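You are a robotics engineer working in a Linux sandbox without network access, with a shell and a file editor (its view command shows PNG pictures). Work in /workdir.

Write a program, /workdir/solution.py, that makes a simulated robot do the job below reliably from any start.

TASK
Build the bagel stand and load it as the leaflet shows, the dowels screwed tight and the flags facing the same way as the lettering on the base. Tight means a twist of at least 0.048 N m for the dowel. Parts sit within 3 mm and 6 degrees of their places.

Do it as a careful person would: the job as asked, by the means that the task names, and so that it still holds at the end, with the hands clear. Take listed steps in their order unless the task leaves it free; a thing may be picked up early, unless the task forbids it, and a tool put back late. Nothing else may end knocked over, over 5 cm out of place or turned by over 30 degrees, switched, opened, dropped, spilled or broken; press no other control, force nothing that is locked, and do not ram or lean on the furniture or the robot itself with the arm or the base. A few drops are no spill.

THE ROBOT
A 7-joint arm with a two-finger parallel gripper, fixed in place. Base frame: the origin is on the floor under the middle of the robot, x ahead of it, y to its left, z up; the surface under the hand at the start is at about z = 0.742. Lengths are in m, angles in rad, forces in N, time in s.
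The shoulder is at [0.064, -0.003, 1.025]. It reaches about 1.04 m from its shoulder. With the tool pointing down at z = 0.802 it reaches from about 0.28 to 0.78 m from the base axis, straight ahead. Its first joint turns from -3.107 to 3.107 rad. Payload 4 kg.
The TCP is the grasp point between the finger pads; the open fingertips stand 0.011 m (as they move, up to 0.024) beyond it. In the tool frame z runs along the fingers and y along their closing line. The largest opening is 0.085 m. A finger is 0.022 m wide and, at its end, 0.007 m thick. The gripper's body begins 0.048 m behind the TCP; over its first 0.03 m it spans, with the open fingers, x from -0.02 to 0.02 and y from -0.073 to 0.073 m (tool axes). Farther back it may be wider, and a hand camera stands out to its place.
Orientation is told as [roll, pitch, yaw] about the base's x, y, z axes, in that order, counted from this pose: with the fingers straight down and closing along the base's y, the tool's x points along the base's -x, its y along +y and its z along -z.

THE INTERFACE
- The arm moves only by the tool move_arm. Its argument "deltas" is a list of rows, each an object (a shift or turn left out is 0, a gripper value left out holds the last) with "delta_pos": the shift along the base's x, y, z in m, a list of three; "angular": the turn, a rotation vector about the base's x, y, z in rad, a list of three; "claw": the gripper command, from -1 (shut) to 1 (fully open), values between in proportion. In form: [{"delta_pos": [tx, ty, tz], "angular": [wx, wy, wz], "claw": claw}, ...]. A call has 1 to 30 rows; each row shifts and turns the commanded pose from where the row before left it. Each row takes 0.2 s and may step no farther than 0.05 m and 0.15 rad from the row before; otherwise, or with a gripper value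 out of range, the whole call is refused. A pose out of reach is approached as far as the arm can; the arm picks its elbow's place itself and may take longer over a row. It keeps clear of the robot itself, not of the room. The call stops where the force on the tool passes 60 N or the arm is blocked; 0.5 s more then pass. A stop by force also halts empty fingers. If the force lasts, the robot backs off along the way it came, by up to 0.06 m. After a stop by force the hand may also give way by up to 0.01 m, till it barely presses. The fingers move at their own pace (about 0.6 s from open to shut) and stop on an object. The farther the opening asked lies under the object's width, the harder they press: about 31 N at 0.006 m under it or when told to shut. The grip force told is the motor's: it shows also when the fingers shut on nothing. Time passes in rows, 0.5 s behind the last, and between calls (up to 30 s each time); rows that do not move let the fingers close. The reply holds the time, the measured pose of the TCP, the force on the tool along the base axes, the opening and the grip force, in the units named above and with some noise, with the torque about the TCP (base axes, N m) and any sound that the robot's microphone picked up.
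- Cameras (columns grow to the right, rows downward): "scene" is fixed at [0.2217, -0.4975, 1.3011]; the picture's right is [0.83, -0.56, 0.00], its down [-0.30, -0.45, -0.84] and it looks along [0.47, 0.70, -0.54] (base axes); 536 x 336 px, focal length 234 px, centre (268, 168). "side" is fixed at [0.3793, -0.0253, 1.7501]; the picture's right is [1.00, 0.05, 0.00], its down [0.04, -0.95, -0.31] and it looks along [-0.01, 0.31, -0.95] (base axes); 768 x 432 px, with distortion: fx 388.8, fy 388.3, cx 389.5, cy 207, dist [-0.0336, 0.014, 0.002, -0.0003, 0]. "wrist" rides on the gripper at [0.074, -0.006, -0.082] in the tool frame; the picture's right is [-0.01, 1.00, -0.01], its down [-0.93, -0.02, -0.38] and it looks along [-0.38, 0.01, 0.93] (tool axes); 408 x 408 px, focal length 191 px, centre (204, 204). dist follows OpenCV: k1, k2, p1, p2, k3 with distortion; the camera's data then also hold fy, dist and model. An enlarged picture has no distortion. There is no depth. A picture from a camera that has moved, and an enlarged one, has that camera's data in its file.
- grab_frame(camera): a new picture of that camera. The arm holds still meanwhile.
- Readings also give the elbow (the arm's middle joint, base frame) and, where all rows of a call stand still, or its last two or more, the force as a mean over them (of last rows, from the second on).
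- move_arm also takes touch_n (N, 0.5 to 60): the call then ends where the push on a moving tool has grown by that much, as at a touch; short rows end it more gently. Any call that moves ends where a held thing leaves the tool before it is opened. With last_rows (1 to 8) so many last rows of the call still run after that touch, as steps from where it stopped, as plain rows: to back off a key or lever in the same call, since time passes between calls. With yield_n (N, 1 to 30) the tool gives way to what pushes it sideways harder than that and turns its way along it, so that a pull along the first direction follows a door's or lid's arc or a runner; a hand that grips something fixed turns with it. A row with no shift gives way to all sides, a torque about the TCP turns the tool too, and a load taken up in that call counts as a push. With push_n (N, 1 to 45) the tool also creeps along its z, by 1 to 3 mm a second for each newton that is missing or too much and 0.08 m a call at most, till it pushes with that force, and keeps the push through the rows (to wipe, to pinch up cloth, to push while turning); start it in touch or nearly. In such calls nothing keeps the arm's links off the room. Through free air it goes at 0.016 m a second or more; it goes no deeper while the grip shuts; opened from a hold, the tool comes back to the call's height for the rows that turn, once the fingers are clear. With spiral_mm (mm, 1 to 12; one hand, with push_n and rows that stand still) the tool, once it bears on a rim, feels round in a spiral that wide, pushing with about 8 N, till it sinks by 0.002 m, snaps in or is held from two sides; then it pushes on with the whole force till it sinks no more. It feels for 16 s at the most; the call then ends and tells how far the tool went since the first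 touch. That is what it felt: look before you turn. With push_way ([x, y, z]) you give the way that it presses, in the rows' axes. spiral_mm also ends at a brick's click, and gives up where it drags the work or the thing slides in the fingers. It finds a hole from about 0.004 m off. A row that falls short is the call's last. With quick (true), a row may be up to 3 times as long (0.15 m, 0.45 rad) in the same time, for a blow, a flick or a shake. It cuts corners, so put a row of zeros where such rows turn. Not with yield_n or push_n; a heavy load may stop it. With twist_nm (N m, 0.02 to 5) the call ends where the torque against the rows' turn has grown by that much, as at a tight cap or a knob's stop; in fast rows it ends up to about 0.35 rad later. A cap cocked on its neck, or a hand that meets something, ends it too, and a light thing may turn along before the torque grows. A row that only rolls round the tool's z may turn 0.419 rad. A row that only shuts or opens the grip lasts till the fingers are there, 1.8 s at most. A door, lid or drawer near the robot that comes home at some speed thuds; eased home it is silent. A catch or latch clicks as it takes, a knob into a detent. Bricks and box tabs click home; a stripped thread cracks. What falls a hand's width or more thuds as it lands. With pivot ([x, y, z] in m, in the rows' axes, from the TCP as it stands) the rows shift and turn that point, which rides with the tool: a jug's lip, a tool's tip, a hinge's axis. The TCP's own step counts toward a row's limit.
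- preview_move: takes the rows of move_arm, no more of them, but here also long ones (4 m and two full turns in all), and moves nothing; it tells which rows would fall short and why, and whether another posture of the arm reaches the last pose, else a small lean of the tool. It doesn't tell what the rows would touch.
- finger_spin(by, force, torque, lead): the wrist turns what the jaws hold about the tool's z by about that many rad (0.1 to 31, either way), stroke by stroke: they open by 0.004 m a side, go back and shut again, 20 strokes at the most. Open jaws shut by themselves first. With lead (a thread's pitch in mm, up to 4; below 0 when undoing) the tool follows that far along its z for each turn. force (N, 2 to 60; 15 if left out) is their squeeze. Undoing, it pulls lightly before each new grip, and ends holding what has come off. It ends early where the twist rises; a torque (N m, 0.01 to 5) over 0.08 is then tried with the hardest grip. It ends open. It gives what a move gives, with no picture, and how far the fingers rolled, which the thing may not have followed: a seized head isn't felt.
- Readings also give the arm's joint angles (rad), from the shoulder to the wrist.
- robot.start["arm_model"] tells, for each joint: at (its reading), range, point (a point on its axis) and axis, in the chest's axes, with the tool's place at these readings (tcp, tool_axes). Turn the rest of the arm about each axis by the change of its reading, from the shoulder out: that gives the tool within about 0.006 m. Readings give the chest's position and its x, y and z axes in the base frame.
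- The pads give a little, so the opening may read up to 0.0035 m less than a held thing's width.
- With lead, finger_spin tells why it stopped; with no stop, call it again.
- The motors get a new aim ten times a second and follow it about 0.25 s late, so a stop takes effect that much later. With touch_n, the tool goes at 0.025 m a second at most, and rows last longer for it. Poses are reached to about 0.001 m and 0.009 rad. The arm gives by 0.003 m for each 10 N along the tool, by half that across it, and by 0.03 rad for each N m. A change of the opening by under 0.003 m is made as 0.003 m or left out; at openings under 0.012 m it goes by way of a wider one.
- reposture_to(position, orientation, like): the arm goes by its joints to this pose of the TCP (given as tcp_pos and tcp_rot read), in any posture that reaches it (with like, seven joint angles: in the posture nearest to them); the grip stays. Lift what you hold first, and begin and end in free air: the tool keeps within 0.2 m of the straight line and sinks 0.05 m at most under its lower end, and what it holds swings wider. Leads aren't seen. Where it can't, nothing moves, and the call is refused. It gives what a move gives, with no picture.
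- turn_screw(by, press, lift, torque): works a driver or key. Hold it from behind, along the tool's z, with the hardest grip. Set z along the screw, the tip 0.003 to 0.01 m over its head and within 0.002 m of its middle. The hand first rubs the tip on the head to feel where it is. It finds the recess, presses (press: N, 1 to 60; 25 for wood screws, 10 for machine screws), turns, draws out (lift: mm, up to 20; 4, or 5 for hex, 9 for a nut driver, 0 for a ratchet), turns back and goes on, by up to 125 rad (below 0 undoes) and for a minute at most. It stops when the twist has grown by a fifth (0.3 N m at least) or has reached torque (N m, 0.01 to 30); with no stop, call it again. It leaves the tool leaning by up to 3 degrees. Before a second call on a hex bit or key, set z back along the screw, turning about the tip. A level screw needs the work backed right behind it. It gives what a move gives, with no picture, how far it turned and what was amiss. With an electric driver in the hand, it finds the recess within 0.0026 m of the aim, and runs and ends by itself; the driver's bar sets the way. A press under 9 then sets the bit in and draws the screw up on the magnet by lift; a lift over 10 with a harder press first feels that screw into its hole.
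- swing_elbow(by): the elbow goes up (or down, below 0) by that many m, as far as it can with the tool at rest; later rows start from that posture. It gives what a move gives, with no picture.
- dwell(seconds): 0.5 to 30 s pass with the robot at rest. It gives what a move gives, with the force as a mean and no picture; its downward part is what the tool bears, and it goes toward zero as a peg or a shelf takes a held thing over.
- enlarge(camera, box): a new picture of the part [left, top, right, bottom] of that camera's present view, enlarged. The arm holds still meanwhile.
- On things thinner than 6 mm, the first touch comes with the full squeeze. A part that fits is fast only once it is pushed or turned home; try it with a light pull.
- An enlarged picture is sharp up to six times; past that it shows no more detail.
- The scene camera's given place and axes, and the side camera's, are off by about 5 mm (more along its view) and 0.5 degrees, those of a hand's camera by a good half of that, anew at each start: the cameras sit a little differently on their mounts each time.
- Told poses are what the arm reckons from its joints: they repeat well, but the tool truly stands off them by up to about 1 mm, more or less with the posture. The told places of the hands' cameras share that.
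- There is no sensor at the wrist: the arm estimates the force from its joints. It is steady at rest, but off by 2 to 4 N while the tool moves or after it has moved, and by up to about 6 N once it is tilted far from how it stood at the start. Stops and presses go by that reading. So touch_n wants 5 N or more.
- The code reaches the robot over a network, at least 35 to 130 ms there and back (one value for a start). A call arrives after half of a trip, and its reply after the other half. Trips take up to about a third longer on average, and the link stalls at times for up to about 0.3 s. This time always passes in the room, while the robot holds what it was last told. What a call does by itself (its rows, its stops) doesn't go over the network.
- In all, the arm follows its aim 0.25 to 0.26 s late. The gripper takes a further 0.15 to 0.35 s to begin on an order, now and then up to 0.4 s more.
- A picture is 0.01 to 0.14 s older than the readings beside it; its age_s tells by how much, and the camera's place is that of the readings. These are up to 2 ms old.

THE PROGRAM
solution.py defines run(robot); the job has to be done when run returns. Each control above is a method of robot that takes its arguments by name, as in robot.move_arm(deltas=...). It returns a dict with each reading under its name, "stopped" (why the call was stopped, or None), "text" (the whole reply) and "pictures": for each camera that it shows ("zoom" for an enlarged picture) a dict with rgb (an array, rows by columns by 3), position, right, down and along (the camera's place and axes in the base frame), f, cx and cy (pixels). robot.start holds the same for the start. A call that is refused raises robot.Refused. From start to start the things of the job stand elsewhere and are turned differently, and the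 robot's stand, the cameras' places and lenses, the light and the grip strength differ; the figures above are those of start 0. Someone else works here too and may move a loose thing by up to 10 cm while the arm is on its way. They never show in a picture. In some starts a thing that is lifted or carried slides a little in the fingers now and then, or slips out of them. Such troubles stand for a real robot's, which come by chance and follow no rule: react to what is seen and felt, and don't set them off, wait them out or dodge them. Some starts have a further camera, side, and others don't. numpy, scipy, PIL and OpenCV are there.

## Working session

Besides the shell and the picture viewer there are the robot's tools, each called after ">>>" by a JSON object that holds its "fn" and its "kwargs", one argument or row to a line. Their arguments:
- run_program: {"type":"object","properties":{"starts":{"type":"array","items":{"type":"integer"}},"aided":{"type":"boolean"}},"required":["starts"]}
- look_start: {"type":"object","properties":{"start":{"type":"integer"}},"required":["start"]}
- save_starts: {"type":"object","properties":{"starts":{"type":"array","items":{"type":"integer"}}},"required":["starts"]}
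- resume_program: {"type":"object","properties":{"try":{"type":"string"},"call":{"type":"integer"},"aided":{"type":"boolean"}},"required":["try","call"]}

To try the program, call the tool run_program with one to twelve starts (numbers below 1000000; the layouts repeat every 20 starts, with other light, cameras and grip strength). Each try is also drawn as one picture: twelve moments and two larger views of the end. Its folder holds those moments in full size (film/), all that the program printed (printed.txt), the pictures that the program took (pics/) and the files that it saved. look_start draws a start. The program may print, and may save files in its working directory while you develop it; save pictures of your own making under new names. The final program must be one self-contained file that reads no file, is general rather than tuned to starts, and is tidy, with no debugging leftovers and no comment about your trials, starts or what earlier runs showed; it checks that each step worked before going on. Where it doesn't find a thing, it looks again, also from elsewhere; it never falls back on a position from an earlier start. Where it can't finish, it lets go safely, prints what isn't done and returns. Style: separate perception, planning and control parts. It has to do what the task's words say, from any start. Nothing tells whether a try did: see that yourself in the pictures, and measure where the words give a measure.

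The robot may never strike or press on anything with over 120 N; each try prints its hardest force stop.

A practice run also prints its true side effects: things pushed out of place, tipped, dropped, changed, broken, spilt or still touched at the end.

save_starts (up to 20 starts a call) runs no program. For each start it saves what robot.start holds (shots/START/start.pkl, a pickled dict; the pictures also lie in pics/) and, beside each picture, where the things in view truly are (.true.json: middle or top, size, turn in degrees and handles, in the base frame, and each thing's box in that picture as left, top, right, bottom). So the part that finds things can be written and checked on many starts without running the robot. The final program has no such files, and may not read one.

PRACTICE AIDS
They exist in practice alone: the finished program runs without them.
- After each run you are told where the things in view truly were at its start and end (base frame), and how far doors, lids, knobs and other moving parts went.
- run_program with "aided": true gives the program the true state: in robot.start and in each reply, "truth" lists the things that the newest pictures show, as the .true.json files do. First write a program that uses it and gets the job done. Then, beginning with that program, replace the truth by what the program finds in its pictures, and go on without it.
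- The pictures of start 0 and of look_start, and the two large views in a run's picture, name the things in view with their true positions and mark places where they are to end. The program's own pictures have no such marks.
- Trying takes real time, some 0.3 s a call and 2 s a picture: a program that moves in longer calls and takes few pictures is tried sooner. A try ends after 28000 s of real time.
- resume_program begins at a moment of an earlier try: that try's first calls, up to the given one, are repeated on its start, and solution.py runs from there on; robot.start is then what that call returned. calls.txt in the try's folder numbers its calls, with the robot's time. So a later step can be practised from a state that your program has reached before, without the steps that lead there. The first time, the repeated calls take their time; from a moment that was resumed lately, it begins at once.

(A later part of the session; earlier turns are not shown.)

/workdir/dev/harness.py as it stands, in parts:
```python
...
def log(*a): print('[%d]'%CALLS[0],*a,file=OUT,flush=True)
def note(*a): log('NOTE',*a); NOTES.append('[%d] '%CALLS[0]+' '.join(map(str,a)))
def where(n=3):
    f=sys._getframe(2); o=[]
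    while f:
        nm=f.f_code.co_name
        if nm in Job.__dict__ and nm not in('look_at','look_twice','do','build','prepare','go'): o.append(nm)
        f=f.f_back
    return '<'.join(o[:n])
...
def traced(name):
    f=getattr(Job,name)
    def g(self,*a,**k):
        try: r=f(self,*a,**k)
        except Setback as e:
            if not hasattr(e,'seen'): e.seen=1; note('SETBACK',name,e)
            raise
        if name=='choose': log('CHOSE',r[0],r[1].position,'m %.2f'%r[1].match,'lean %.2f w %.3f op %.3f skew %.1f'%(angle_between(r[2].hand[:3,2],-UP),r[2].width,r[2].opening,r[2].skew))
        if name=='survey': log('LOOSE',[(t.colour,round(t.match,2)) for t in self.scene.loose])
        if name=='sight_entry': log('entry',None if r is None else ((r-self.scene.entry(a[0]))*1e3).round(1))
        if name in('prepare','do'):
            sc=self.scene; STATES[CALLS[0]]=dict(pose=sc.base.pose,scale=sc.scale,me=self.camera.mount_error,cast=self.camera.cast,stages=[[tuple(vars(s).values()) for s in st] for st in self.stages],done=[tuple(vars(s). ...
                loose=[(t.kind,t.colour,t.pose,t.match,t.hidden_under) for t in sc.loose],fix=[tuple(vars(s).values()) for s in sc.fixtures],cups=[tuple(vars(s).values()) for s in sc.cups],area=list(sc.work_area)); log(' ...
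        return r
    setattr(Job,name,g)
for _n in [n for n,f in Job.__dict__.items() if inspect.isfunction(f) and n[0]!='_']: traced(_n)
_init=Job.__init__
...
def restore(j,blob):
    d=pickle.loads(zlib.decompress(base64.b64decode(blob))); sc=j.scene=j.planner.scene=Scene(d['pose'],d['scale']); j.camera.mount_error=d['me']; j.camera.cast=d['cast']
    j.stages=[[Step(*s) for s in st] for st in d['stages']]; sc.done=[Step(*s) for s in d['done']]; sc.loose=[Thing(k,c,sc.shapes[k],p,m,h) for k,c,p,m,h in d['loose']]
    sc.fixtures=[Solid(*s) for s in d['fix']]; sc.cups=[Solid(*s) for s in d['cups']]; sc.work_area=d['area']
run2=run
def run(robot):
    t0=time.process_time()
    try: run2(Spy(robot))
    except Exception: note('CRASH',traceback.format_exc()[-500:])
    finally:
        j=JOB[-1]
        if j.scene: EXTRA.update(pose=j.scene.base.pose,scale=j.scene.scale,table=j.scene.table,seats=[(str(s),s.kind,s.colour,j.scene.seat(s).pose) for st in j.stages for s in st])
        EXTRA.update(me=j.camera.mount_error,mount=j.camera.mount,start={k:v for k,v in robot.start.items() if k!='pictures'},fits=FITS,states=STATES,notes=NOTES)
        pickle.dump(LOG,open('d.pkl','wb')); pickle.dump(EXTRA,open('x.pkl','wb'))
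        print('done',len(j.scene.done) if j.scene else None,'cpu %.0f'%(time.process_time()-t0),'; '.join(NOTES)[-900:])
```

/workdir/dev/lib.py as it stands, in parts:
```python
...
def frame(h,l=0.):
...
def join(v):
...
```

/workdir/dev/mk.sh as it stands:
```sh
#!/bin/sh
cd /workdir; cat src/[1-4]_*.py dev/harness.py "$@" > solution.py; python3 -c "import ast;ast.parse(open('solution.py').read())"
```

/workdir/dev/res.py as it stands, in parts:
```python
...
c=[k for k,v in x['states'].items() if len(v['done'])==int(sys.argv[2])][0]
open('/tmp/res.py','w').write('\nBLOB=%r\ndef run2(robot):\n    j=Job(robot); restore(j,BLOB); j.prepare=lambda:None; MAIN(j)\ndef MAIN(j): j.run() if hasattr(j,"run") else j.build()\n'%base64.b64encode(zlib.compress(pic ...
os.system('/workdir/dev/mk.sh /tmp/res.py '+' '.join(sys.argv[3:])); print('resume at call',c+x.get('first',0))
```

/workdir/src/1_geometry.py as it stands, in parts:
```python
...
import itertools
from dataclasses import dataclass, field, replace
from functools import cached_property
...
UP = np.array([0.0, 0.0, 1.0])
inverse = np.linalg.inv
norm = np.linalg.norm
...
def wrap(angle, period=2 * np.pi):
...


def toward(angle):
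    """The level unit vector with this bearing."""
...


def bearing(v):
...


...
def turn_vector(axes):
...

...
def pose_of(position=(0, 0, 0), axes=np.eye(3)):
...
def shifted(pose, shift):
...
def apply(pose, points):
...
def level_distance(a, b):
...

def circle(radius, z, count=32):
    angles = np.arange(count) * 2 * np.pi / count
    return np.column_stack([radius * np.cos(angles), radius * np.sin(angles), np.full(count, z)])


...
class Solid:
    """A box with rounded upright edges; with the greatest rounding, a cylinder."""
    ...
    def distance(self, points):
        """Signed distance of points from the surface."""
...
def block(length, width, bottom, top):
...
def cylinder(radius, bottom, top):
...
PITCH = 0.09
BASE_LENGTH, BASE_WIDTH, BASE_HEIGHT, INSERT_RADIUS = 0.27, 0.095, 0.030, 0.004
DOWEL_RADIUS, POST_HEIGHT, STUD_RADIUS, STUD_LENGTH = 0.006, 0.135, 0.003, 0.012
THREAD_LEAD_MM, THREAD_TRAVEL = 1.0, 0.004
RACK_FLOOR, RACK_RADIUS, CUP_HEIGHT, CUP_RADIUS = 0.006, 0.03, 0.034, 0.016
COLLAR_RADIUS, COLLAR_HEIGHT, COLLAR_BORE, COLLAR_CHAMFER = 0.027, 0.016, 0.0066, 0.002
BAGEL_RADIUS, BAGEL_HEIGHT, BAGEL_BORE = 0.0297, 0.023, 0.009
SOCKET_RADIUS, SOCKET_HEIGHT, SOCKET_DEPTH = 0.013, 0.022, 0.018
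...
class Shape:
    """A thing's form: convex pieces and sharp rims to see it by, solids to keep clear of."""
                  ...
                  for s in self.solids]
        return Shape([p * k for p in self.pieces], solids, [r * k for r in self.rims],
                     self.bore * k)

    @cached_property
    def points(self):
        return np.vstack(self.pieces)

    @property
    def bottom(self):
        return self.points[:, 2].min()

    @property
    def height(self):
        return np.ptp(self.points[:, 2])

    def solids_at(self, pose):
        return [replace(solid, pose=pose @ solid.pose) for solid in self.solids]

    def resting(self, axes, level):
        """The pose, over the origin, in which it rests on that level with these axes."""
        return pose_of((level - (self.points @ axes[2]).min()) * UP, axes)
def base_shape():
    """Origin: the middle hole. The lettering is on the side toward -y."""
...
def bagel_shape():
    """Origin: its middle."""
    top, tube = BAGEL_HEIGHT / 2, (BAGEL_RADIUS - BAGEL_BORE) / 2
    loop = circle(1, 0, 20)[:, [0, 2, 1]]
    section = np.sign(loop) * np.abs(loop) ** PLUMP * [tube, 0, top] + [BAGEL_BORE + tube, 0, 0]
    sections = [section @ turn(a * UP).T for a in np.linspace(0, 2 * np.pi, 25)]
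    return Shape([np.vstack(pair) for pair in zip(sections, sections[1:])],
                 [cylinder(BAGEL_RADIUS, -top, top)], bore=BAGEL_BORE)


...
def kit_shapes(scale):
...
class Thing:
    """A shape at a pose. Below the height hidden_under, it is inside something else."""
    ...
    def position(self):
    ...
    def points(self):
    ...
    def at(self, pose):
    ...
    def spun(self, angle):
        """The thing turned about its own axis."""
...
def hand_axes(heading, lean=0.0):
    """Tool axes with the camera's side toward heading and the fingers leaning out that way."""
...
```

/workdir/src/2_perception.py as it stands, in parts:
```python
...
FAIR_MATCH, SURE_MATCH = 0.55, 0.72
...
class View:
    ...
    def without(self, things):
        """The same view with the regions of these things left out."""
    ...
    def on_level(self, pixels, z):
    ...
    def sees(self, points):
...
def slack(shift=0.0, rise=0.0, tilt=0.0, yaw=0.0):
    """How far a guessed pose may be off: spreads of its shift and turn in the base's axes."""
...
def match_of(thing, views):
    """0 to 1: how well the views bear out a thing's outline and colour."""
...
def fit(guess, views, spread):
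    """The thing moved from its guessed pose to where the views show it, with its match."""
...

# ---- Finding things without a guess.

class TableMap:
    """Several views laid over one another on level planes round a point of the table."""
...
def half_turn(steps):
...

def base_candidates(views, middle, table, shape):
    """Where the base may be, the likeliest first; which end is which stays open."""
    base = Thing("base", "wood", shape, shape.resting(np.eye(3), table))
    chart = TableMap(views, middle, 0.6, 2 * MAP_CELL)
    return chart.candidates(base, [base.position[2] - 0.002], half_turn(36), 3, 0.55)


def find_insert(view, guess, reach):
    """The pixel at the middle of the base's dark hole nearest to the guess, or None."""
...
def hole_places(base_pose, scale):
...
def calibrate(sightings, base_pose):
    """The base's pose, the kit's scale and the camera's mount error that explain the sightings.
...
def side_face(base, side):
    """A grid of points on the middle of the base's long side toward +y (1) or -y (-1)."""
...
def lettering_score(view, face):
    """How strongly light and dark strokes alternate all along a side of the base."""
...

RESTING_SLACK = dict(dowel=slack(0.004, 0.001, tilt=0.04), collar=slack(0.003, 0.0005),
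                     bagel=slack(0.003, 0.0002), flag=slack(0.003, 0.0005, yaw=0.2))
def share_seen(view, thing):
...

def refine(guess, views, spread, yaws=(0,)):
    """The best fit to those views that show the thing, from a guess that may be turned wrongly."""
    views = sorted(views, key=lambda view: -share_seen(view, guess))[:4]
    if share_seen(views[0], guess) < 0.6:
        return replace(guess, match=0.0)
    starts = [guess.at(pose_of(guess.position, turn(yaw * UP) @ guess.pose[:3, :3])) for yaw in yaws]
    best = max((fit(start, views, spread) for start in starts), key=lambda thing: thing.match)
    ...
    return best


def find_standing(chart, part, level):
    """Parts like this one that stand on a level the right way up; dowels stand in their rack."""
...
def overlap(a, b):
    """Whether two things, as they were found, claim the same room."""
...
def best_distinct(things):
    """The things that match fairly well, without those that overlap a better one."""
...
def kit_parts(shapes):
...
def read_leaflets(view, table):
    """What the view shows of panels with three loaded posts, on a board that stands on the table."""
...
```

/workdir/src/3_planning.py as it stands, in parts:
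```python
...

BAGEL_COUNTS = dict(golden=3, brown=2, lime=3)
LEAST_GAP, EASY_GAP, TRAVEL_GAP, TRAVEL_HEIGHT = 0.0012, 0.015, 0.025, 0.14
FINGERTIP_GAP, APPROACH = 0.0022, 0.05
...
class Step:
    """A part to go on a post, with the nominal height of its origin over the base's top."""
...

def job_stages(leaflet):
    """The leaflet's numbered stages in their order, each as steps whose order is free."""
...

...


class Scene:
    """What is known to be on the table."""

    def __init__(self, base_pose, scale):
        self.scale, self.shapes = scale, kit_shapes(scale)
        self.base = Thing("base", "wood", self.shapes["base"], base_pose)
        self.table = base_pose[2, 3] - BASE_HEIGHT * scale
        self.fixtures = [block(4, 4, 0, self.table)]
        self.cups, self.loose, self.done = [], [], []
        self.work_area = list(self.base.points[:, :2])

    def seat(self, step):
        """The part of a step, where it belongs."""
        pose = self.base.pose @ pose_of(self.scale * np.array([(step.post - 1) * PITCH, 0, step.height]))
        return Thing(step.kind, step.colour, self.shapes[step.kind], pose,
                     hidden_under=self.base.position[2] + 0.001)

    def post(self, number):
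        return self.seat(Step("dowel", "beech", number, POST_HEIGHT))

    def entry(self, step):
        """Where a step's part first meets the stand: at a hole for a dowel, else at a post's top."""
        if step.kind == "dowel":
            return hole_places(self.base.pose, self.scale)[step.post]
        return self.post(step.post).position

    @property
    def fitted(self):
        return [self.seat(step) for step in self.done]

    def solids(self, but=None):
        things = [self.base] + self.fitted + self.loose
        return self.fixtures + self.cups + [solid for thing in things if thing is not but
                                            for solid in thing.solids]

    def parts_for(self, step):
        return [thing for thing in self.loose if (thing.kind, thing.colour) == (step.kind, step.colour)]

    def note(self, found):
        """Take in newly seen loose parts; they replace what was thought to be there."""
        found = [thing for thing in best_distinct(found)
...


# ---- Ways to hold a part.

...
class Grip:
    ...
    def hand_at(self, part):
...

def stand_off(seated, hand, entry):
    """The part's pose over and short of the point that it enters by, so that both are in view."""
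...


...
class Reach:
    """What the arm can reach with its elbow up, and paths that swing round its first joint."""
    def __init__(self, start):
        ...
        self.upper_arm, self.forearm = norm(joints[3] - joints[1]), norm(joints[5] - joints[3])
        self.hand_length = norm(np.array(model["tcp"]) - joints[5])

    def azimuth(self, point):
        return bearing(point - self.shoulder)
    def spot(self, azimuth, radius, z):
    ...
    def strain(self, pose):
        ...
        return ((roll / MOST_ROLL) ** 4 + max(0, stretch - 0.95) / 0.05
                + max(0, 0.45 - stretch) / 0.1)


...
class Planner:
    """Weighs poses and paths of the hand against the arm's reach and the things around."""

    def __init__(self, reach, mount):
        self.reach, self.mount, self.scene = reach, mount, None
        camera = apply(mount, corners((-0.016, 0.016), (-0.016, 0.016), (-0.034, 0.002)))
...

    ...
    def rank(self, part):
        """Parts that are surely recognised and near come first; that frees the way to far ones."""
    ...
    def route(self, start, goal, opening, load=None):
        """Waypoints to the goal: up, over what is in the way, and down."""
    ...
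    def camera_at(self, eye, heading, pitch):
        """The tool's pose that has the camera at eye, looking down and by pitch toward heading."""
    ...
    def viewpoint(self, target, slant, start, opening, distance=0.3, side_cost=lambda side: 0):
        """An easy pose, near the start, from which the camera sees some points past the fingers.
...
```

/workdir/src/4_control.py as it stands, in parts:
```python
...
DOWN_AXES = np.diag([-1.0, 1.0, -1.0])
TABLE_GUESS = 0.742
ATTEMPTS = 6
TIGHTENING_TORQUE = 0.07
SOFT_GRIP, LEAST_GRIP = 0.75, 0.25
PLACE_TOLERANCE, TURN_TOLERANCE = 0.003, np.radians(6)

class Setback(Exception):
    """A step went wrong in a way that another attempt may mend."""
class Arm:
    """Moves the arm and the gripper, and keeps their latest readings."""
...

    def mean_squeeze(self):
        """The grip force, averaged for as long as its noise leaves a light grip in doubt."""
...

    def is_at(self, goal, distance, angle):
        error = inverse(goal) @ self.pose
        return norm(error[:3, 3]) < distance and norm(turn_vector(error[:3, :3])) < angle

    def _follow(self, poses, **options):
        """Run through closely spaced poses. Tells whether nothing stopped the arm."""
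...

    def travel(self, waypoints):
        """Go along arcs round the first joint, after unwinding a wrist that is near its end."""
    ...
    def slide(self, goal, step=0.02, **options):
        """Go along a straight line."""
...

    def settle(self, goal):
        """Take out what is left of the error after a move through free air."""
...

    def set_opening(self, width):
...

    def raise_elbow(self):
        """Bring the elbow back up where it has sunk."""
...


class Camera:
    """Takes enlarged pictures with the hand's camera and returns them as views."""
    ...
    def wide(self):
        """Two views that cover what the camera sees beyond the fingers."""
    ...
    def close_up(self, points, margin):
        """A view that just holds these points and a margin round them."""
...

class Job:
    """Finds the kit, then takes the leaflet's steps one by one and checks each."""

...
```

```bash
cd /workdir && python3 - <<'E'
p='/workdir/src/1_geometry.py'; s=open(p).read()
s=s.replace("** PLUMP *","** 0.85 *").replace("BAGEL_BORE = 0.0297, 0.023, 0.009","BAGEL_BORE = 0.0296, 0.023, 0.0092")
s=s.replace('''def circle(radius''','''def pose_gap(a, b):
    """The distance and the angle between two poses."""
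    return norm((a - b)[:3, 3]), norm(turn_vector(a[:3, :3].T @ b[:3, :3]))


def circle(radius''')
open(p,'w').write(s)

p='/workdir/src/3_planning.py'; s=open(p).read()
a=s.index('class Scene:'); b=s.index('# ---- Ways to hold')
s=s[:a]+'''class Scene:
    """What is known to be on the table."""

    def __init__(self):
        self.table, self.scale, self.shapes, self.base = TABLE_GUESS, 1.0, kit_shapes(1.0), None
        self.board, self.cups, self.loose, self.work_area = [], [], [], []
        self.stages, self.done = [], []

    def set_base(self, pose, scale):
        self.table, self.scale = pose[2, 3] - BASE_HEIGHT * scale, scale
        self.shapes = kit_shapes(scale)
        self.base = Thing("base", "wood", self.shapes["base"], pose)
        self.work_area += list(self.base.points[:, :2])

    def seat(self, step):
        """The part of a step, where it belongs."""
        place = self.scale * np.array([(step.post - 1) * PITCH, 0, step.height])
        return Thing(step.kind, step.colour, self.shapes[step.kind],
                     self.base.pose @ pose_of(place), hidden_under=self.base.position[2] + 0.001)

    def post(self, number):
        return self.seat(Step("dowel", "beech", number, POST_HEIGHT))

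    def entry(self, step):
        """Where a step's part first meets the stand: a dowel at a hole, others at a post's top."""
        if step.kind == "dowel":
            return hole_places(self.base.pose, self.scale)[step.post]
        return self.post(step.post).position

    @property
    def fitted(self):
        return [self.seat(step) for step in self.done]

    @property
    def open_stages(self):
        """What is left of the stages, in their order."""
        stages = [[step for step in stage if step not in self.done] for stage in self.stages]
        return [stage for stage in stages if stage]

    def solids(self, but=None):
        things = [self.base] + self.fitted + self.loose if self.base else []
        return [block(4, 4, 0, self.table)] + self.board + self.cups + [
            solid for thing in things if thing is not but for solid in thing.solids]

    def missing(self, part):
        """How many parts like this one are not yet on the stand."""
        count = dict(dowel=3, collar=3).get(part.kind, BAGEL_COUNTS.get(part.colour, 1))
        return count - len(alike(part, self.done))

    def note(self, found):
        """Take in newly seen loose parts; they replace what was thought to be there."""
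        fixed = self.board + [solid for thing in [self.base] + self.fitted for solid in thing.solids]
        found = best_distinct([thing for thing in found
                               if all(solid.distance(thing.middle) > 0 for solid in fixed)])
        kept = [old for old in self.loose if not any(overlap(old, new) for new in found)]
        self.loose = []
        for thing in sorted(found + kept, key=lambda thing: -thing.match):
            if thing.match > SURE_MATCH or len(alike(thing, self.loose)) < self.missing(thing):
                self.loose.append(thing)
        self.work_area += [thing.position[:2] for thing in found if thing.match > SURE_MATCH]
        for dowel in (thing for thing in self.loose if thing.hidden_under and thing in found):
            foot = pose_of(np.append(apply(dowel.pose, dowel.shape.bottom * UP)[:2], self.table))
            cup = Shape([], [cylinder(CUP_RADIUS, 0, CUP_HEIGHT), cylinder(RACK_RADIUS, 0, 0.008)])
            self.cups = cup.solids_at(foot) + [
                old for old in self.cups if level_distance(old.pose, foot) > 0.02]


'''+s[b:]
s=s.replace('''def job_stages(leaflet):''','''def alike(part, others):
    """Those of the things or steps that are of the same kind and colour as this one."""
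    return [other for other in others if (other.kind, other.colour) == (part.kind, part.colour)]


def job_stages(leaflet):''')
s=s.replace('''BAGEL_COUNTS = dict''','''TABLE_GUESS = 0.742
BAGEL_COUNTS = dict''')
s=s.replace('''def stand_off(''','''def turned_like(seat, part):
    """The seat, spun as far as its symmetry allows toward the way that the part is turned."""
    spin = bearing(part.pose[:3, 0] @ seat.pose[:3, :3])
    return seat.spun(spin - wrap(spin, np.pi) if seat.kind == "flag" else spin)


def stand_off(''')
s=s.replace('''        self.hand_length = norm(np.array(model["tcp"]) - joints[5])
''','''        self.hand_length = norm(np.array(model["tcp"]) - joints[5])
        self.failed = []  # poses that the arm was sent to and didn't get to
''')
s=s.replace('''                + max(0, 0.45 - stretch) / 0.1)
''','''                + max(0, 0.45 - stretch) / 0.1 + 4 * self.failures_near(pose))

    def failures_near(self, pose):
        return sum(norm((pose - other)[:3] * [1, 1, 1, 10]) < 0.6 for other in self.failed)
''')
open(p,'w').write(s)

p='/workdir/src/4_control.py'; s=open(p).read()
s=s.replace("TABLE_GUESS = 0.742\n","")
s=s.replace('''        error = inverse(goal) @ self.pose
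        return norm(error[:3, 3]) < distance and norm(turn_vector(error[:3, :3])) < angle
''','''        return bool(np.all(np.less(pose_gap(goal, self.pose), (distance, angle))))
''')
s=s.replace('''    def settle(self, goal):''','''    def rise(self, height, step=0.02):
        return self.slide(shifted(self.pose, height * UP), step)

    def settle(self, goal):''')
s=s.replace('''    def raise_elbow(self):''','''    def screw_in(self):
        """Spin what stands between the fingers. Tells whether it took the tightening torque."""
        self.state = self.robot.finger_spin(by=28, force=15, torque=TIGHTENING_TORQUE,
                                            lead=THREAD_LEAD_MM)
        return "torque asked" in (self.state["stopped"] or "")

    def raise_elbow(self):''')
s=s[:s.index('class Job:')]+'''class Pilot:
    """Takes the hand and its camera from place to place, clear of what is on the table."""

    def __init__(self, robot):
        self.scene, self.reach = Scene(), Reach(robot.start)
        self.arm = Arm(robot, self.reach)
        self.camera = Camera(robot, self.arm)
        self.planner = Planner(self.scene, self.reach, self.camera.mount)

    def go(self, goal, load=None):
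        """Travel through free air; a load is given in the tool frame."""
        for _ in range(2):
            if not self.arm.travel(self.planner.route(self.arm.pose, goal, self.arm.opening, load)):
                raise Setback(f"stopped on the way: {self.arm.state['stopped']}")
            self.arm.raise_elbow()
            if self.arm.is_at(goal, 0.004, 0.03):
                return
        self.reach.failed.append(goal)
        raise Setback("a pose is out of reach")

    def look_at(self, points, margin, slant, **options):
        """Go where the camera sees these points well, and take a view of them."""
        pose = self.planner.viewpoint(points[::len(points) // 24 + 1], slant, self.arm.pose,
                                      self.arm.opening, **options)
        if pose is None:
            raise Setback("there is no place to look from")
        self.go(pose)
        return self.camera.close_up(points, margin)

    def look_twice(self, points, margin, slant):
        """Two views from directions well apart."""
        first = self.look_at(points, margin, slant)
        used = bearing(first.eye - points.mean(axis=0))
        return [first, self.look_at(points, margin, slant,
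                                    side_cost=lambda side: 3 * abs(abs(wrap(side - used)) - 1.7))]

    def hover(self, azimuth, far=False):
        """Go high over the near or the far part of the table."""
        radius, height, pitch = (0.68, 0.42, 0.1) if far else (0.55, 0.46, -0.25)
        eye = self.reach.spot(azimuth, radius, self.scene.table + height)
        self.go(self.planner.camera_at(eye, azimuth, pitch))


class Scout:
    """Looks for things, and keeps the scene up to date with what it sees."""

    def __init__(self, pilot):
        self.pilot, self.scene, self.reach = pilot, pilot.scene, pilot.reach
        self.camera, self.planner = pilot.camera, pilot.planner
        self.ahead = self.reach.azimuth(pilot.arm.pose[:3, 3])

    def sight_holes(self, base_pose, scale, doubt):
        sightings = []
        for number, hole in enumerate(hole_places(base_pose, scale)):
            view = self.camera.close_up(hole, doubt + 0.008)
            pixel = find_insert(view, hole, doubt)
            if pixel is not None:
                sightings.append((view, number, pixel))
        return sightings

    def search_base(self):
        """A rough pose of the bare base and sightings of its three holes."""
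        for offset in (0, -0.6, 0.6, -0.3, 0.3, -1.0, 1.0):
            self.pilot.hover(self.ahead + offset)
            views = self.camera.wide()
            for guess in base_candidates(views, views[0].eye, TABLE_GUESS, base_shape(), 0.55):
                sightings = self.sight_holes(guess.pose, 1.0, 0.028)
                if len(sightings) == 3:
                    return guess.pose, sightings
        raise Setback("the base is nowhere to be seen")

    def measure_base(self):
        """Locate the base and calibrate the camera, by the holes as seen from several sides."""
        guess, sightings = self.search_base()
        pose, scale, _, _ = calibrate(sightings, guess)
        azimuth = self.reach.azimuth(pose[:3, 3])
        for count, (roll, lean, height) in enumerate(CALIBRATION_STATIONS, 1):
            over = pose[:3, 3] + height * UP - 0.08 * lean * toward(azimuth + roll)
            self.pilot.go(pose_of(over, hand_axes(azimuth + roll, lean)))
            sightings += self.sight_holes(pose, scale, 0.018)
            pose, scale, mount_error, miss = calibrate(sightings, guess)
            if miss > 0.0015:
                raise Setback("the views of the base's holes disagree")
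            self.camera.mount_error = mount_error
            if count >= 3 and len(sightings) >= 14 - count:
                self.scene.set_base(pose, scale)
                self.ahead = azimuth
                return
        raise Setback("the base's holes are seen too seldom")

    def track_base(self, views):
        """Make sure that the stand is where it was, or else locate it anew."""
        scene, known = self.scene, self.scene.base
        seen = refine(known, [view.without(scene.fitted) for view in views], BASE_SLACK)
        if seen.match > FAIR_MATCH and np.abs(seen.points - known.points).max() < 0.004:
            return
        guesses = base_candidates(views, known.position, scene.table, known.shape, 0.25)
        seen = max([seen] + [refine(guess, views, BASE_SLACK) for guess in guesses],
                   key=lambda base: base.match - level_distance(base.pose, known.pose))
        seen = fit(seen, self.pilot.look_twice(seen.points, 0.02, 0.3), BASE_SLACK / 2)
        if seen.match < 0.35:
            raise Setback("the stand is nowhere to be seen")
        reversed_ends = seen.pose[:3, 0] @ known.pose[:3, 0] < 0
        scene.set_base(seen.spun(np.pi * reversed_ends).pose, scene.scale)

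    def find_parts(self, views, middle, radius):
        """Bring the scene's loose parts round a point into line with these views."""
        scene = self.scene
        views = [view.without(scene.fitted) for view in views]
        scene.loose = [old for old in scene.loose if not is_gone(old, views)]
        chart = TableMap(views, middle, radius)
        scene.note([thing for part in kit_parts(scene.shapes)
                    if scene.missing(part) and (part.kind != "dowel" or len(views) > 1)
                    for thing in find_standing(chart, part, scene.table)])

    def survey(self, shift=0.0):
        """Look over the whole table and note the loose parts anew. Returns the views."""
        views = []
        for offset, far in ((-0.55, False), (-0.3, True), (0.3, True), (0.55, False), (0, False)):
            self.pilot.hover(self.ahead + shift + offset, far)
            views += self.camera.wide()
        if self.camera.cast is None:
            self.camera.cast = np.median([view.cast for view in views], axis=0)
            for view in views:
                view.cast = self.camera.cast
        self.track_base(views)
        self.scene.loose = []
        self.find_parts(views, self.scene.base.position, 0.6)
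        return views

    def read_leaflet(self):
        for shift in SURVEY_SHIFTS:
            readings = [leaflet for view in self.survey(shift)
                        for leaflet in read_leaflets(view, self.scene.table)]
            if readings:
                leaflet = max(readings, key=lambda leaflet: leaflet.match)
                self.scene.board, self.scene.stages = leaflet.board, job_stages(leaflet)
                return
        raise Setback("the leaflet is nowhere to be seen")

    def find_front(self):
        """Turn the base's frame so that the lettered side is its front."""
        base, scores = self.scene.base, {}
        for side in (1, -1):
            face, outward = side_face(base, side), bearing(side * base.pose[:3, 1])
            view = self.pilot.look_at(face[::23, ::20].reshape(-1, 3), 0.012, 0.55, distance=0.36,
                                      side_cost=lambda side: 4 * abs(wrap(side - outward)))
            scores[side] = lettering_score(view, face)
        if scores[1] > scores[-1]:
            self.scene.base = base.spun(np.pi)

    def choose(self, steps):
        """One of these steps, a part for it that was freshly looked at, its grip, and the views."""
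        scene = self.scene
        needed = {part: step for step in reversed(steps) for part in alike(step, scene.loose)}
        for known, step in sorted(needed.items(), key=lambda pair: self.planner.rank(pair[0])):
            if known.kind == "dowel":
                views = self.pilot.look_twice(known.points, 0.05, 0.6)
            else:
                views = [self.pilot.look_at(known.points, 0.1, 0.25, distance=0.33)]
            scene.loose = [old for old in scene.loose if not overlap(old, known)]
            self.find_parts(views, known.middle, 0.16)
            for part in [part for part in alike(step, scene.loose) if overlap(part, known)]:
                scene.work_area.append(part.position[:2])
                if plan := self.planner.grasp(part, step):
                    return step, *plan, views
        raise Setback("no such part is found within the hand's reach")

    def inspect(self, step):
        """The step's part as two views show it on the stand, or None if it isn't there."""
        seat = self.scene.seat(step)
        views = self.pilot.look_twice(seat.points, 0.02, 0.6)
        if seat.shape.bore:
            views = [view.without([self.scene.post(step.post)]) for view in views]
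        seen = fit(seat, views, slack(0.002, 0.002, 0.02, 0.08 * (step.kind == "flag")))
        return seen if seen.match > FAIR_MATCH else None


class Fitter:
    """Takes parts in the hand and fits them to the stand."""

    def __init__(self, pilot):
        self.pilot, self.scene, self.reach = pilot, pilot.scene, pilot.reach
        self.arm, self.camera, self.planner = pilot.arm, pilot.camera, pilot.planner
        self.taken = None  # the part in the hand, where it was before
        self.grip = None

    @property
    def load(self):
        """The part in the hand, in the tool frame."""
        return replace(self.taken, pose=inverse(self.grip.hand), hidden_under=0.0)

    @property
    def held(self):
        return self.load.at(self.arm.pose @ self.load.pose)

    def holds(self):
        return (abs(self.arm.opening - self.grip.width) < 0.0025 + 0.12 * self.grip.width
                and (self.taken.kind == "bagel" or self.arm.squeeze > LEAST_FIRM_GRIP))

    def squeeze_softly(self, width):
        """Close on soft food a little farther each time, till the grip just carries it.

        The jaws take no small steps, and they drive hard where they stall a millimetre short of
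        their order. So each try starts from a wider opening and aims barely under the last.
        """
        opening = 0.99 * width
        while opening > 0.88 * width:
            self.arm.set_opening(opening)
            squeeze = self.arm.mean_squeeze(SOFT_GRIP)
            if squeeze > SOFT_GRIP:
                return
            opening -= 0.0002 if squeeze > SOFT_GRIP / 2 else 0.0004
            self.arm.set_opening(opening + 0.005)
        raise Setback("the fingers find nothing between them")

    def grasp(self, part, grip, views=()):
        """Look once more from just over the part, then close the fingers on it."""
        arm = self.arm
        arm.set_opening(grip.opening)
        self.pilot.go(shifted(grip.hand_at(part), APPROACH * UP))
        self.scene.loose = [other for other in self.scene.loose if not overlap(other, part)]
        close = self.camera.close_up(part.points, 0.012).without(self.scene.posts)
        part = fit(part, [close, *views], RESTING_SLACK[part.kind] / 2)
        if match_of(part, [close]) < 0.5:
            raise Setback("the part is no longer where it was")
        hand = grip.hand_at(part)
        arm.slide(shifted(hand, 0.8 * APPROACH * UP))
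        arm.slide(hand, 0.004, touch_n=7)
        if not arm.is_at(hand, 0.003, 0.03):
            self.reach.failed.append(hand)
            raise Setback("the fingers met something on their way down")
        if part.kind == "bagel":
            self.squeeze_softly(grip.width)
        else:
            arm.set_opening(grip.width - 0.005)
        self.taken, self.grip = part, grip

    def take(self, part, grip, views):
        self.grasp(part, grip, views if len(views) > 1 else ())
        if not (self.holds() and self.arm.rise(APPROACH, 0.01) and self.holds()):
            raise Setback("the part isn't in the hand")

    def let_go(self):
        self.arm.set_opening(max(self.grip.width + 0.008, 0.026))
        self.taken = self.grip = None

    def put_back(self):
        """Set down what the hand holds where it came from, and lift the hand clear."""
        if self.taken and self.holds() and self.measure_load():
            hand = self.taken.pose @ self.grip.hand
            self.pilot.go(shifted(hand, APPROACH * UP), self.load)
            self.arm.slide(shifted(hand, 0.001 * UP), 0.004, touch_n=7)
        if self.taken:
            self.let_go()
        if self.arm.pose[2, 3] < self.scene.table + TRAVEL_HEIGHT + APPROACH:
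            self.arm.rise(APPROACH)

    def measure_load(self, view=None):
        """Correct the held part's pose in the hand from a view. Tells whether it is there."""
        held = self.held
        seen = fit_held(held, view or self.camera.close_up(held.points, 0.014), self.arm.pose)
        if seen.match > 0.4:
            self.grip = replace(self.grip, hand=inverse(seen.pose) @ self.arm.pose)
        return seen.match > 0.4

    def sight_entry(self, step, view):
        """Where the view shows the hole or the post's top that the step's part goes to."""
        entry = self.scene.entry(step)
        if step.kind == "dowel":
            pixel = find_insert(view, entry, 0.008)
            return None if pixel is None else view.on_level(pixel, entry[2])
        top = replace(self.scene.post(step.post), hidden_under=entry[2] - 0.025)
        seen = fit(top, [view.without([self.held])], slack(0.0015))
        return seen.position if seen.match > 0.45 else None

    def line_up(self, step):
        """Bring the held part near its place, and measure both in one view. Gives the delivery."""
        entry = self.scene.entry(step)
        for _ in range(3):
            planned, delivery = self.grip, self.planner.delivery(step, self.grip)[1]
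            if delivery is None:
                raise Setback("the part can't be brought to its place as it is held")
            seated = delivery.seated
            waiting = stand_off(seated, seated.pose @ planned.hand, entry)
            self.pilot.go(waiting @ planned.hand, self.load)
            view = self.camera.close_up(np.vstack([self.held.points, entry]), 0.014)
            if not (self.holds() and self.measure_load(view)):
                raise Setback("the part has left the hand")
            seen = self.sight_entry(step, view)
            if seen is not None and is_near(planned.hand, self.grip.hand, 0.004, 0.06):
                return replace(delivery, seated=seated.at(shifted(seated.pose, seen - entry)))
        raise Setback("the stand isn't where it was")

    def poise(self, pose):
        """Hold the part at this pose, however it has slid in the fingers."""
        for _ in range(3):
            aimed = self.grip.hand
            if not (self.arm.slide(pose @ aimed) and self.measure_load()):
                raise Setback("the part has left the hand")
            self.arm.settle(pose @ self.grip.hand)
            if is_near(aimed, self.grip.hand, 0.0015, 0.02):
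                return

    def thread_on(self, step, delivery, offset):
        """Lower the part through its entry, aiming off by an offset. Tells whether it went."""
        arm, seated = self.arm, shifted(delivery.seated.pose, offset)
        depth = self.scene.entry(step)[2] - delivery.seated.points[:, 2].min()
        aim, enough = dict(dowel=(0.0085, 0.005), flag=(depth + 0.001, depth - 0.005)).get(
            step.kind, (0.018, 0.014))
        self.poise(shifted(seated, (depth + 0.007) * UP))
        home = seated @ self.grip.hand
        arm.slide(shifted(home, (depth - aim) * UP), 0.0015, touch_n=6)
        entered = home[2, 3] + depth - arm.pose[2, 3] > enough
        if entered and delivery.seated.shape.bore:
            arm.slide(shifted(home, (delivery.drop + 0.002) * UP), 0.005, touch_n=9)
        if entered:
            self.let_go()
        arm.rise(max(home[2, 3] + depth + 0.02 - arm.pose[2, 3], APPROACH * entered))
        return entered

    def put(self, step):
        """Line the held part up by sight and lower it into place; feel round if it sticks."""
        for ahead, sideways in ((0, 0), (0, 0), (1, 0), (-1, 0), (0, 1), (0, -1), (2, 0), (-2, 0)):
            delivery, across = self.line_up(step), self.arm.pose[:3, 1]
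            offset = 0.002 * (ahead * np.cross(UP, across) + sideways * across)
            if self.thread_on(step, delivery, offset):
                return
        raise Setback("the part doesn't go on")

    def tighten(self, step):
        """Grasp the dowel that stands in its hole from straight above, and screw it tight."""
        arm, post = self.arm, self.scene.post(step.post)
        loose = post.at(shifted(post.pose, THREAD_TRAVEL * UP))
        hand = pose_of(loose.position - 0.01 * UP, hand_axes(self.reach.azimuth(post.position)))
        arm.set_opening(0.036)
        self.scene.loose.append(loose)
        self.pilot.go(shifted(hand, APPROACH * UP))
        self.scene.loose.remove(loose)
        arm.settle(shifted(hand, APPROACH * UP))
        view = self.camera.close_up(loose.points, 0.015)
        if fit(loose, [view], slack(0.003, 0.002, 0.03)).match < 0.4:
            raise Setback("the dowel doesn't stand in its hole")
        if not arm.slide(hand, 0.005, touch_n=7):
            raise Setback("the fingers met something on their way down")
        tight = any(arm.screw_in() and arm.screw_in() for _ in range(5))
        arm.set_opening(0.03)
        arm.rise(APPROACH)
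        if not tight:
            raise Setback("the dowel doesn't come tight")

    def straighten(self, step, part):
        """Grasp a part that is on the stand but not in its seat, and move it there."""
        if plan := self.planner.grasp(part, step):
            self.grasp(*plan)
            seat = turned_like(self.scene.seat(step), self.taken)
            self.arm.slide(shifted(seat.pose @ self.grip.hand, 0.001 * UP), 0.003, touch_n=7)
            self.let_go()
            self.arm.rise(APPROACH)


class Job:
    """Finds the kit, then takes the leaflet's steps one by one and checks each."""

    def __init__(self, robot):
        self.robot, self.pilot = robot, Pilot(robot)
        self.scene, self.scout, self.fitter = self.pilot.scene, Scout(self.pilot), Fitter(self.pilot)
        self.under_way = None  # the step whose part was taken last, till it is found in place

    def persist(self, action):
        """Try something till it works, with the hand freed after each setback."""
        for attempt in range(ATTEMPTS):
            try:
                if attempt:
                    self.fitter.put_back()
                return action(attempt)
            except (Setback, self.robot.Refused) as setback:
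                reason = str(setback)
        raise Setback(reason)

    def prepare(self, _attempt):
        self.scout.measure_base()
        self.scout.read_leaflet()
        self.scout.find_front()

    def is_seated(self, step, part):
        return is_near(turned_like(self.scene.seat(step), part).pose, part.pose, *TOLERANCE)

    def finish(self, step):
        """Tighten the step's part if it is a dowel, check it, and set it right where it is off."""
        if step.kind == "dowel":
            self.fitter.tighten(step)
        self.scene.done.append(step)
        try:
            part = self.scout.inspect(step)
        finally:
            self.scene.done.remove(step)
        if part is None:
            raise Setback(f"the {step} isn't there")
        if not self.is_seated(step, part):
            if step.kind != "dowel":
                self.fitter.straighten(step, part)
            raise Setback(f"the {step} is off its place")
        self.scene.done.append(step)
        self.under_way = None

    def advance(self, attempt):
        """Get one more step done. After a setback, first see how things stand."""
        if attempt:
            self.scout.survey(SURVEY_SHIFTS[(attempt - 1) % len(SURVEY_SHIFTS)])
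        if not (self.under_way and self.scout.inspect(self.under_way)):
            self.under_way = None
            step, part, grip, views = self.scout.choose(self.scene.open_stages[0])
            self.fitter.take(part, grip, views)
            self.under_way = step
            self.fitter.put(step)
        self.finish(self.under_way)

    def run(self):
        try:
            self.persist(self.prepare)
            while self.scene.open_stages:
                self.persist(self.advance)
            print("The stand is built and loaded.")
        except Setback as setback:
            left = ", ".join(str(step) for stage in self.scene.open_stages for step in stage)
            print(f"Stopped because {setback}. Not done: {left or 'the whole stand'}.")
        with suppress(Setback, self.robot.Refused):
            self.fitter.put_back()
            self.pilot.hover(self.scout.ahead)


def run(robot):
    Job(robot).run()
'''
s=s.replace("SOFT_GRIP, LEAST_GRIP = 0.75, 0.25\nPLACE_TOLERANCE, TURN_TOLERANCE = 0.003, np.radians(6)","""SOFT_GRIP, LEAST_FIRM_GRIP = 0.8, 3.0
TOLERANCE = 0.003, np.radians(6)
SURVEY_SHIFTS = 0, 0.15, -0.15
# The hand's roll, lean and height over the base.
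CALIBRATION_STATIONS = (2, 0, 0.18), (0, 0.5, 0.2), (-2, 0, 0.18), (-1, 0.3, 0.22), (1, 0.3, 0.22)""")
a=s.index('    def mean_squeeze'); b=s.index('    def _follow')
s=s[:a]+'''    def mean_squeeze(self, level):
        """The grip force, averaged till it is clear on which side of a level it lies."""
        readings = [self.squeeze]
        while len(readings) < 6 and abs(np.mean(readings) - level) * len(readings) < 0.65:
            self.state = self.robot.dwell(seconds=0.5)
            readings.append(self.squeeze)
        return np.mean(readings)

    def is_at(self, goal, distance, angle):
        return is_near(self.pose, goal, distance, angle)

'''+s[b:]
open(p,'w').write(s)

p='/workdir/src/1_geometry.py'; s=open(p).read()
s=s.replace('''def pose_gap(a, b):
    """The distance and the angle between two poses."""
    return norm((a - b)[:3, 3]), norm(turn_vector(a[:3, :3].T @ b[:3, :3]))
''','''def is_near(a, b, distance, angle):
    return norm((a - b)[:3, 3]) < distance and norm(turn_vector(a[:3, :3].T @ b[:3, :3])) < angle
''').replace("from dataclasses","from contextlib import suppress\nfrom dataclasses")
open(p,'w').write(s)

p='/workdir/src/3_planning.py'; s=open(p).read()
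s=s.replace('''    def __init__(self, reach, mount):
        self.reach, self.mount, self.scene = reach, mount, None''','''    def __init__(self, scene, reach, mount):
        self.scene, self.reach, self.mount = scene, reach, mount''')
s=s.replace('''    @property
    def open_stages''','''    @property
    def posts(self):
        return [thing for thing in self.fitted if thing.kind == "dowel"]

    @property
    def open_stages''')
open(p,'w').write(s)

p='/workdir/src/2_perception.py'; s=open(p).read()
s=s.replace("def base_candidates(views, middle, table, shape):","def base_candidates(views, middle, table, shape, least):").replace("half_turn(36), 3, 0.55)","half_turn(36), 3, least)")
s=s.replace('''# ---- Finding things without a guess.''','''def fit_held(guess, view, hand):
    """A thing between the fingers, which may have slid along the pads and turned between them."""
    across, fits = hand[:3, 1], []
    for shift, tilt in ((0.002, 0.015), (0.004, 0.06), (0.006, 0.15)):
        spread = np.zeros((6, 5))
        spread[:3, :3] = np.column_stack([shift * np.cross(UP, across), 0.001 * across,
                                          0.75 * shift * UP])
        spread[3:, 3:] = np.column_stack([tilt * across,
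                                          0.03 * (guess.kind == "flag") * guess.pose[:3, 2]])
        fits.append(fit(guess, [view], spread))
        if fits[-1].match > 0.85:
            break
    return max(fits, key=lambda thing: thing.match - 0.03 * fits.index(thing))


# ---- Finding things without a guess.''')
s=s.replace('''RESTING_SLACK = dict(''','''BASE_SLACK = slack(0.004, yaw=0.04)
RESTING_SLACK = dict(''')
s=s.replace('''def refine(guess''','''def is_gone(thing, views):
    """Whether the views show the place of a thing, and not the thing."""
    views = [view for view in views if share_seen(view, thing) > 0.9]
    return bool(views) and fit(thing, views, RESTING_SLACK[thing.kind] / 2).match < 0.3


def refine(guess''')
open(p,'w').write(s)

p='/workdir/dev/harness.py'; s=open(p).read()
s=s.replace("if nm in Job.__dict__ and nm not in('look_at','look_twice','do','build','prepare','go'): o.append(nm)","if nm in METHODS and nm not in('look_at','look_twice','advance','persist','run','prepare','go','hover'): o.append(nm)")
s=s.replace("def where(n=3):","METHODS={n:c for c in (Pilot,Scout,Fitter,Job) for n,f in c.__dict__.items() if inspect.isfunction(f) and n[0]!='_'}\ndef where(n=3):")
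s=s.replace("f=getattr(Job,name)","f=getattr(METHODS[name],name)").replace("setattr(Job,name,g)","setattr(METHODS[name],name,g)").replace("for _n in [n for n,f in Job.__dict__.items() if inspect.isfunction(f) and n[0]!='_']: traced(_n)","for _n in METHODS: traced(_n)")
s=s.replace("('prepare','do')","('prepare','advance')").replace("me=self.camera.mount_error,cast=self.camera.cast,stages=[[tuple(vars(s).values()) for s in st] for st in self.stages]","me=self.pilot.camera.mount_error,cast=self.pilot.camera.cast,stages=[[tuple(vars(s).values()) for s in st] for st in sc.stages]").replace("for s in sc.fixtures]","for s in sc.board]")
s=s.replace("sc=j.scene=j.planner.scene=Scene(d['pose'],d['scale']); j.camera.mount_error=d['me']; j.camera.cast=d['cast']","sc=j.scene; sc.set_base(d['pose'],d['scale']); j.pilot.camera.mount_error=d['me']; j.pilot.camera.cast=d['cast']; j.scout.ahead=j.pilot.reach.azimuth(sc.base.position)").replace("j.stages=[[","sc.stages=[[").replace("sc.fixtures=[Solid(*s) for s in d['fix']]","sc.board=[Solid(*s) for s in d['fix'][-2:]]")
s=s.replace("if j.scene: EXTRA","if j.scene.base: EXTRA").replace("for st in j.stages for","for st in j.scene.stages for").replace("me=j.camera.mount_error,mount=j.camera.mount","me=j.pilot.camera.mount_error,mount=j.pilot.camera.mount")
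s=s.replace("if name=='sight_entry'","if name=='squeeze_softly': log('SOFT %.4f %.1f'%(self.arm.opening,self.arm.squeeze))\n        if name=='sight_entry'")
open(p,'w').write(s)
E
python3 dev/res.py 020_start19 8
```

```text
resume at call 278
```

>>> {"fn": "resume_program", "kwargs": {
  "try": "020_start19",
  "call": 278
}}

```text
start 19: the program ran to its end; ended at 806 s after 1 calls; force stops 0; side effects: none; picture: runs/030_start19/film.png
truly, at the start (base frame, m): collar middle [0.274, 0.373, 0.74], turned 70.0 degrees; plain mini bagel middle [0.494, 0.033, 0.743], turned -2.0 degrees; plain mini bagel middle [0.197, 0.545, 0.743], turned -143.0 degrees; plain mini bagel middle [0.452, 0.147, 0.743], turned -59.0 degrees; plain flag middle [0.583, 0.415, 0.758], turned 58.0 degrees; collar middle [0.098, 0.459, 0.74], turned 88.0 degrees; cocoa mini bagel middle [0.336, 0.209, 0.743], turned -51.0 degrees; cocoa mini bagel middle [0.195, 0.448, 0.743], turned -6.0 degrees; green tea flag middle [0.575, 0.307, 0.758], turned -147.0 degrees; collar middle [0.553, 0.133, 0.74], turned 1.0 degrees; green tea mini bagel middle [0.521, 0.446, 0.743], turned -155.0 degrees; green tea mini bagel middle [0.547, 0.25, 0.743], turned -111.0 degrees; green tea mini bagel middle [0.117, 0.639, 0.743], turned 53.0 degrees; cocoa flag middle [0.658, 0.267, 0.758], turned -37.0 degrees; dowel middle [0.228, 0.678, 0.81], turned -117.0 degrees; dowel middle [0.271, 0.656, 0.81], turned -117.0 degrees
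truly, at the end (base frame, m): collar middle [0.368, 0.522, 0.769], turned 1.0 degrees; plain mini bagel middle [0.494, 0.033, 0.743], turned -2.0 degrees; plain mini bagel middle [0.197, 0.545, 0.743], turned -143.0 degrees; plain mini bagel middle [0.367, 0.523, 0.788], turned -99.0 degrees; plain flag middle [0.583, 0.415, 0.758], turned 58.0 degrees; collar middle [0.4, 0.44, 0.769], turned 82.0 degrees; cocoa mini bagel middle [0.399, 0.441, 0.788], turned -119.0 degrees; cocoa mini bagel middle [0.195, 0.448, 0.743], turned -6.0 degrees; green tea flag middle [0.575, 0.307, 0.758], turned -147.0 degrees; collar middle [0.433, 0.359, 0.769], turned 66.0 degrees; green tea mini bagel middle [0.521, 0.446, 0.743], turned -155.0 degrees; green tea mini bagel middle [0.547, 0.25, 0.743], turned -111.0 degrees; green tea mini bagel middle [0.117, 0.639, 0.743], turned 53.0 degrees; cocoa flag middle [0.658, 0.267, 0.758], turned -37.0 degrees; dowel middle [0.433, 0.358, 0.822], turned 51.0 degrees; dowel middle [0.4, 0.44, 0.822], turned 39.0 degrees
done 8 cpu 0 [1] CRASH run() if hasattr(j,"run") else j.build()
                 ~~~~~^^
  File "solution.py", line 1891, in g
    try: r=f(self,*a,**k)
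           ~^^^^^^^^^^^^^
  File "solution.py", line 1834, in run
    self.persist(self.prepare)
    ~~~~~~~~~~~~^^^^^^^^^^^^^^
  File "solution.py", line 1891, in g
    try: r=f(self,*a,**k)
           ~^^^^^^^^^^^^^
  File "solution.py", line 1789, in persist
    return action(attempt)
TypeError: run2.<locals>.<lambda>() takes 0 positional arguments but 1 was given
```

```bash
cd /workdir && sed -i 's/lambda:None/lambda a:None/' dev/res.py && python3 dev/res.py 020_start19 8 && python3 -m pyflakes solution.py 2>&1 | head
```

```text
resume at call 278
python3.13: No module named pyflakes
```

>>> {"fn": "resume_program", "kwargs": {
  "try": "020_start19",
  "call": 278
}}

```text
start 19: the program ran to its end; ended at 1248 s after 240 calls; force stops 0; side effects: none; picture: runs/031_start19/film.png
truly, at the start (base frame, m): collar middle [0.274, 0.373, 0.74], turned 70.0 degrees; plain mini bagel middle [0.494, 0.033, 0.743], turned -2.0 degrees; plain mini bagel middle [0.197, 0.545, 0.743], turned -143.0 degrees; plain mini bagel middle [0.452, 0.147, 0.743], turned -59.0 degrees; plain flag middle [0.583, 0.415, 0.758], turned 58.0 degrees; collar middle [0.098, 0.459, 0.74], turned 88.0 degrees; cocoa mini bagel middle [0.336, 0.209, 0.743], turned -51.0 degrees; cocoa mini bagel middle [0.195, 0.448, 0.743], turned -6.0 degrees; green tea flag middle [0.575, 0.307, 0.758], turned -147.0 degrees; collar middle [0.553, 0.133, 0.74], turned 1.0 degrees; green tea mini bagel middle [0.521, 0.446, 0.743], turned -155.0 degrees; green tea mini bagel middle [0.547, 0.25, 0.743], turned -111.0 degrees; green tea mini bagel middle [0.117, 0.639, 0.743], turned 53.0 degrees; cocoa flag middle [0.658, 0.267, 0.758], turned -37.0 degrees; dowel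 middle [0.228, 0.678, 0.81], turned -117.0 degrees; dowel middle [0.271, 0.656, 0.81], turned -117.0 degrees
truly, at the end (base frame, m): collar middle [0.368, 0.522, 0.769], turned 1.0 degrees; plain mini bagel middle [0.368, 0.522, 0.811], turned 79.0 degrees; plain mini bagel middle [0.197, 0.545, 0.743], turned -143.0 degrees; plain mini bagel middle [0.367, 0.523, 0.788], turned -99.0 degrees; plain flag middle [0.583, 0.415, 0.758], turned 58.0 degrees; collar middle [0.4, 0.44, 0.769], turned 82.0 degrees; cocoa mini bagel middle [0.399, 0.441, 0.788], turned -119.0 degrees; cocoa mini bagel middle [0.399, 0.437, 0.811], turned -151.0 degrees; green tea flag middle [0.575, 0.307, 0.758], turned -147.0 degrees; collar middle [0.433, 0.359, 0.769], turned 66.0 degrees; green tea mini bagel middle [0.521, 0.446, 0.743], turned -155.0 degrees; green tea mini bagel middle [0.433, 0.36, 0.788], turned -103.0 degrees; green tea mini bagel middle [0.117, 0.639, 0.743], turned 53.0 degrees; cocoa flag middle [0.658, 0.267, 0.758], turned -37.0 degrees; dowel middle [0.433, 0.358, 0.822], turned 51.0 degrees; dowel middle [0.4, 0.44, 0.822], turned 39.0 degrees
Stopped because a pose is out of reach. Not done: brown bagel on the middle, lime bagel on the right, golden bagel on the left, lime bagel on the right, yellow flag on the left, green flag on the middle, red flag on the right.
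done 10 cpu 24 [76] grasp  SHORT ; [78] grasp  SHORT ; [78] SETBACK go a pose is out of reach; [79] survey  SHORT ; [104] choose  SHORT ; [107] grasp  SHORT ; [108] grasp  SHORT ; [110] grasp  SHORT ; [111] grasp  SHORT ; [111] SETBACK go a pose is out of reach; [112] put_back  SHORT ; [130] survey  SHORT ; [132] survey  SHORT ; [133] survey  SHORT ; [133] SETBACK go a pose is out of reach; [196] grasp  SHORT ; [198] grasp  SHORT ; [198] SETBACK go a pose is out of reach; [214] survey  SHORT ; [215] survey  SHORT ; [216] survey  SHORT ; [217] survey  SHORT ; [218] survey  SHORT ; [218] SETBACK go a pose is out of reach; [219] survey  SHORT ; [234] survey  SHORT ; [236] survey  SHORT ; [237] survey  SHORT ; [237] SETBACK go a pose is out of reach; [237] SETBACK persist a pose is out of reach
```

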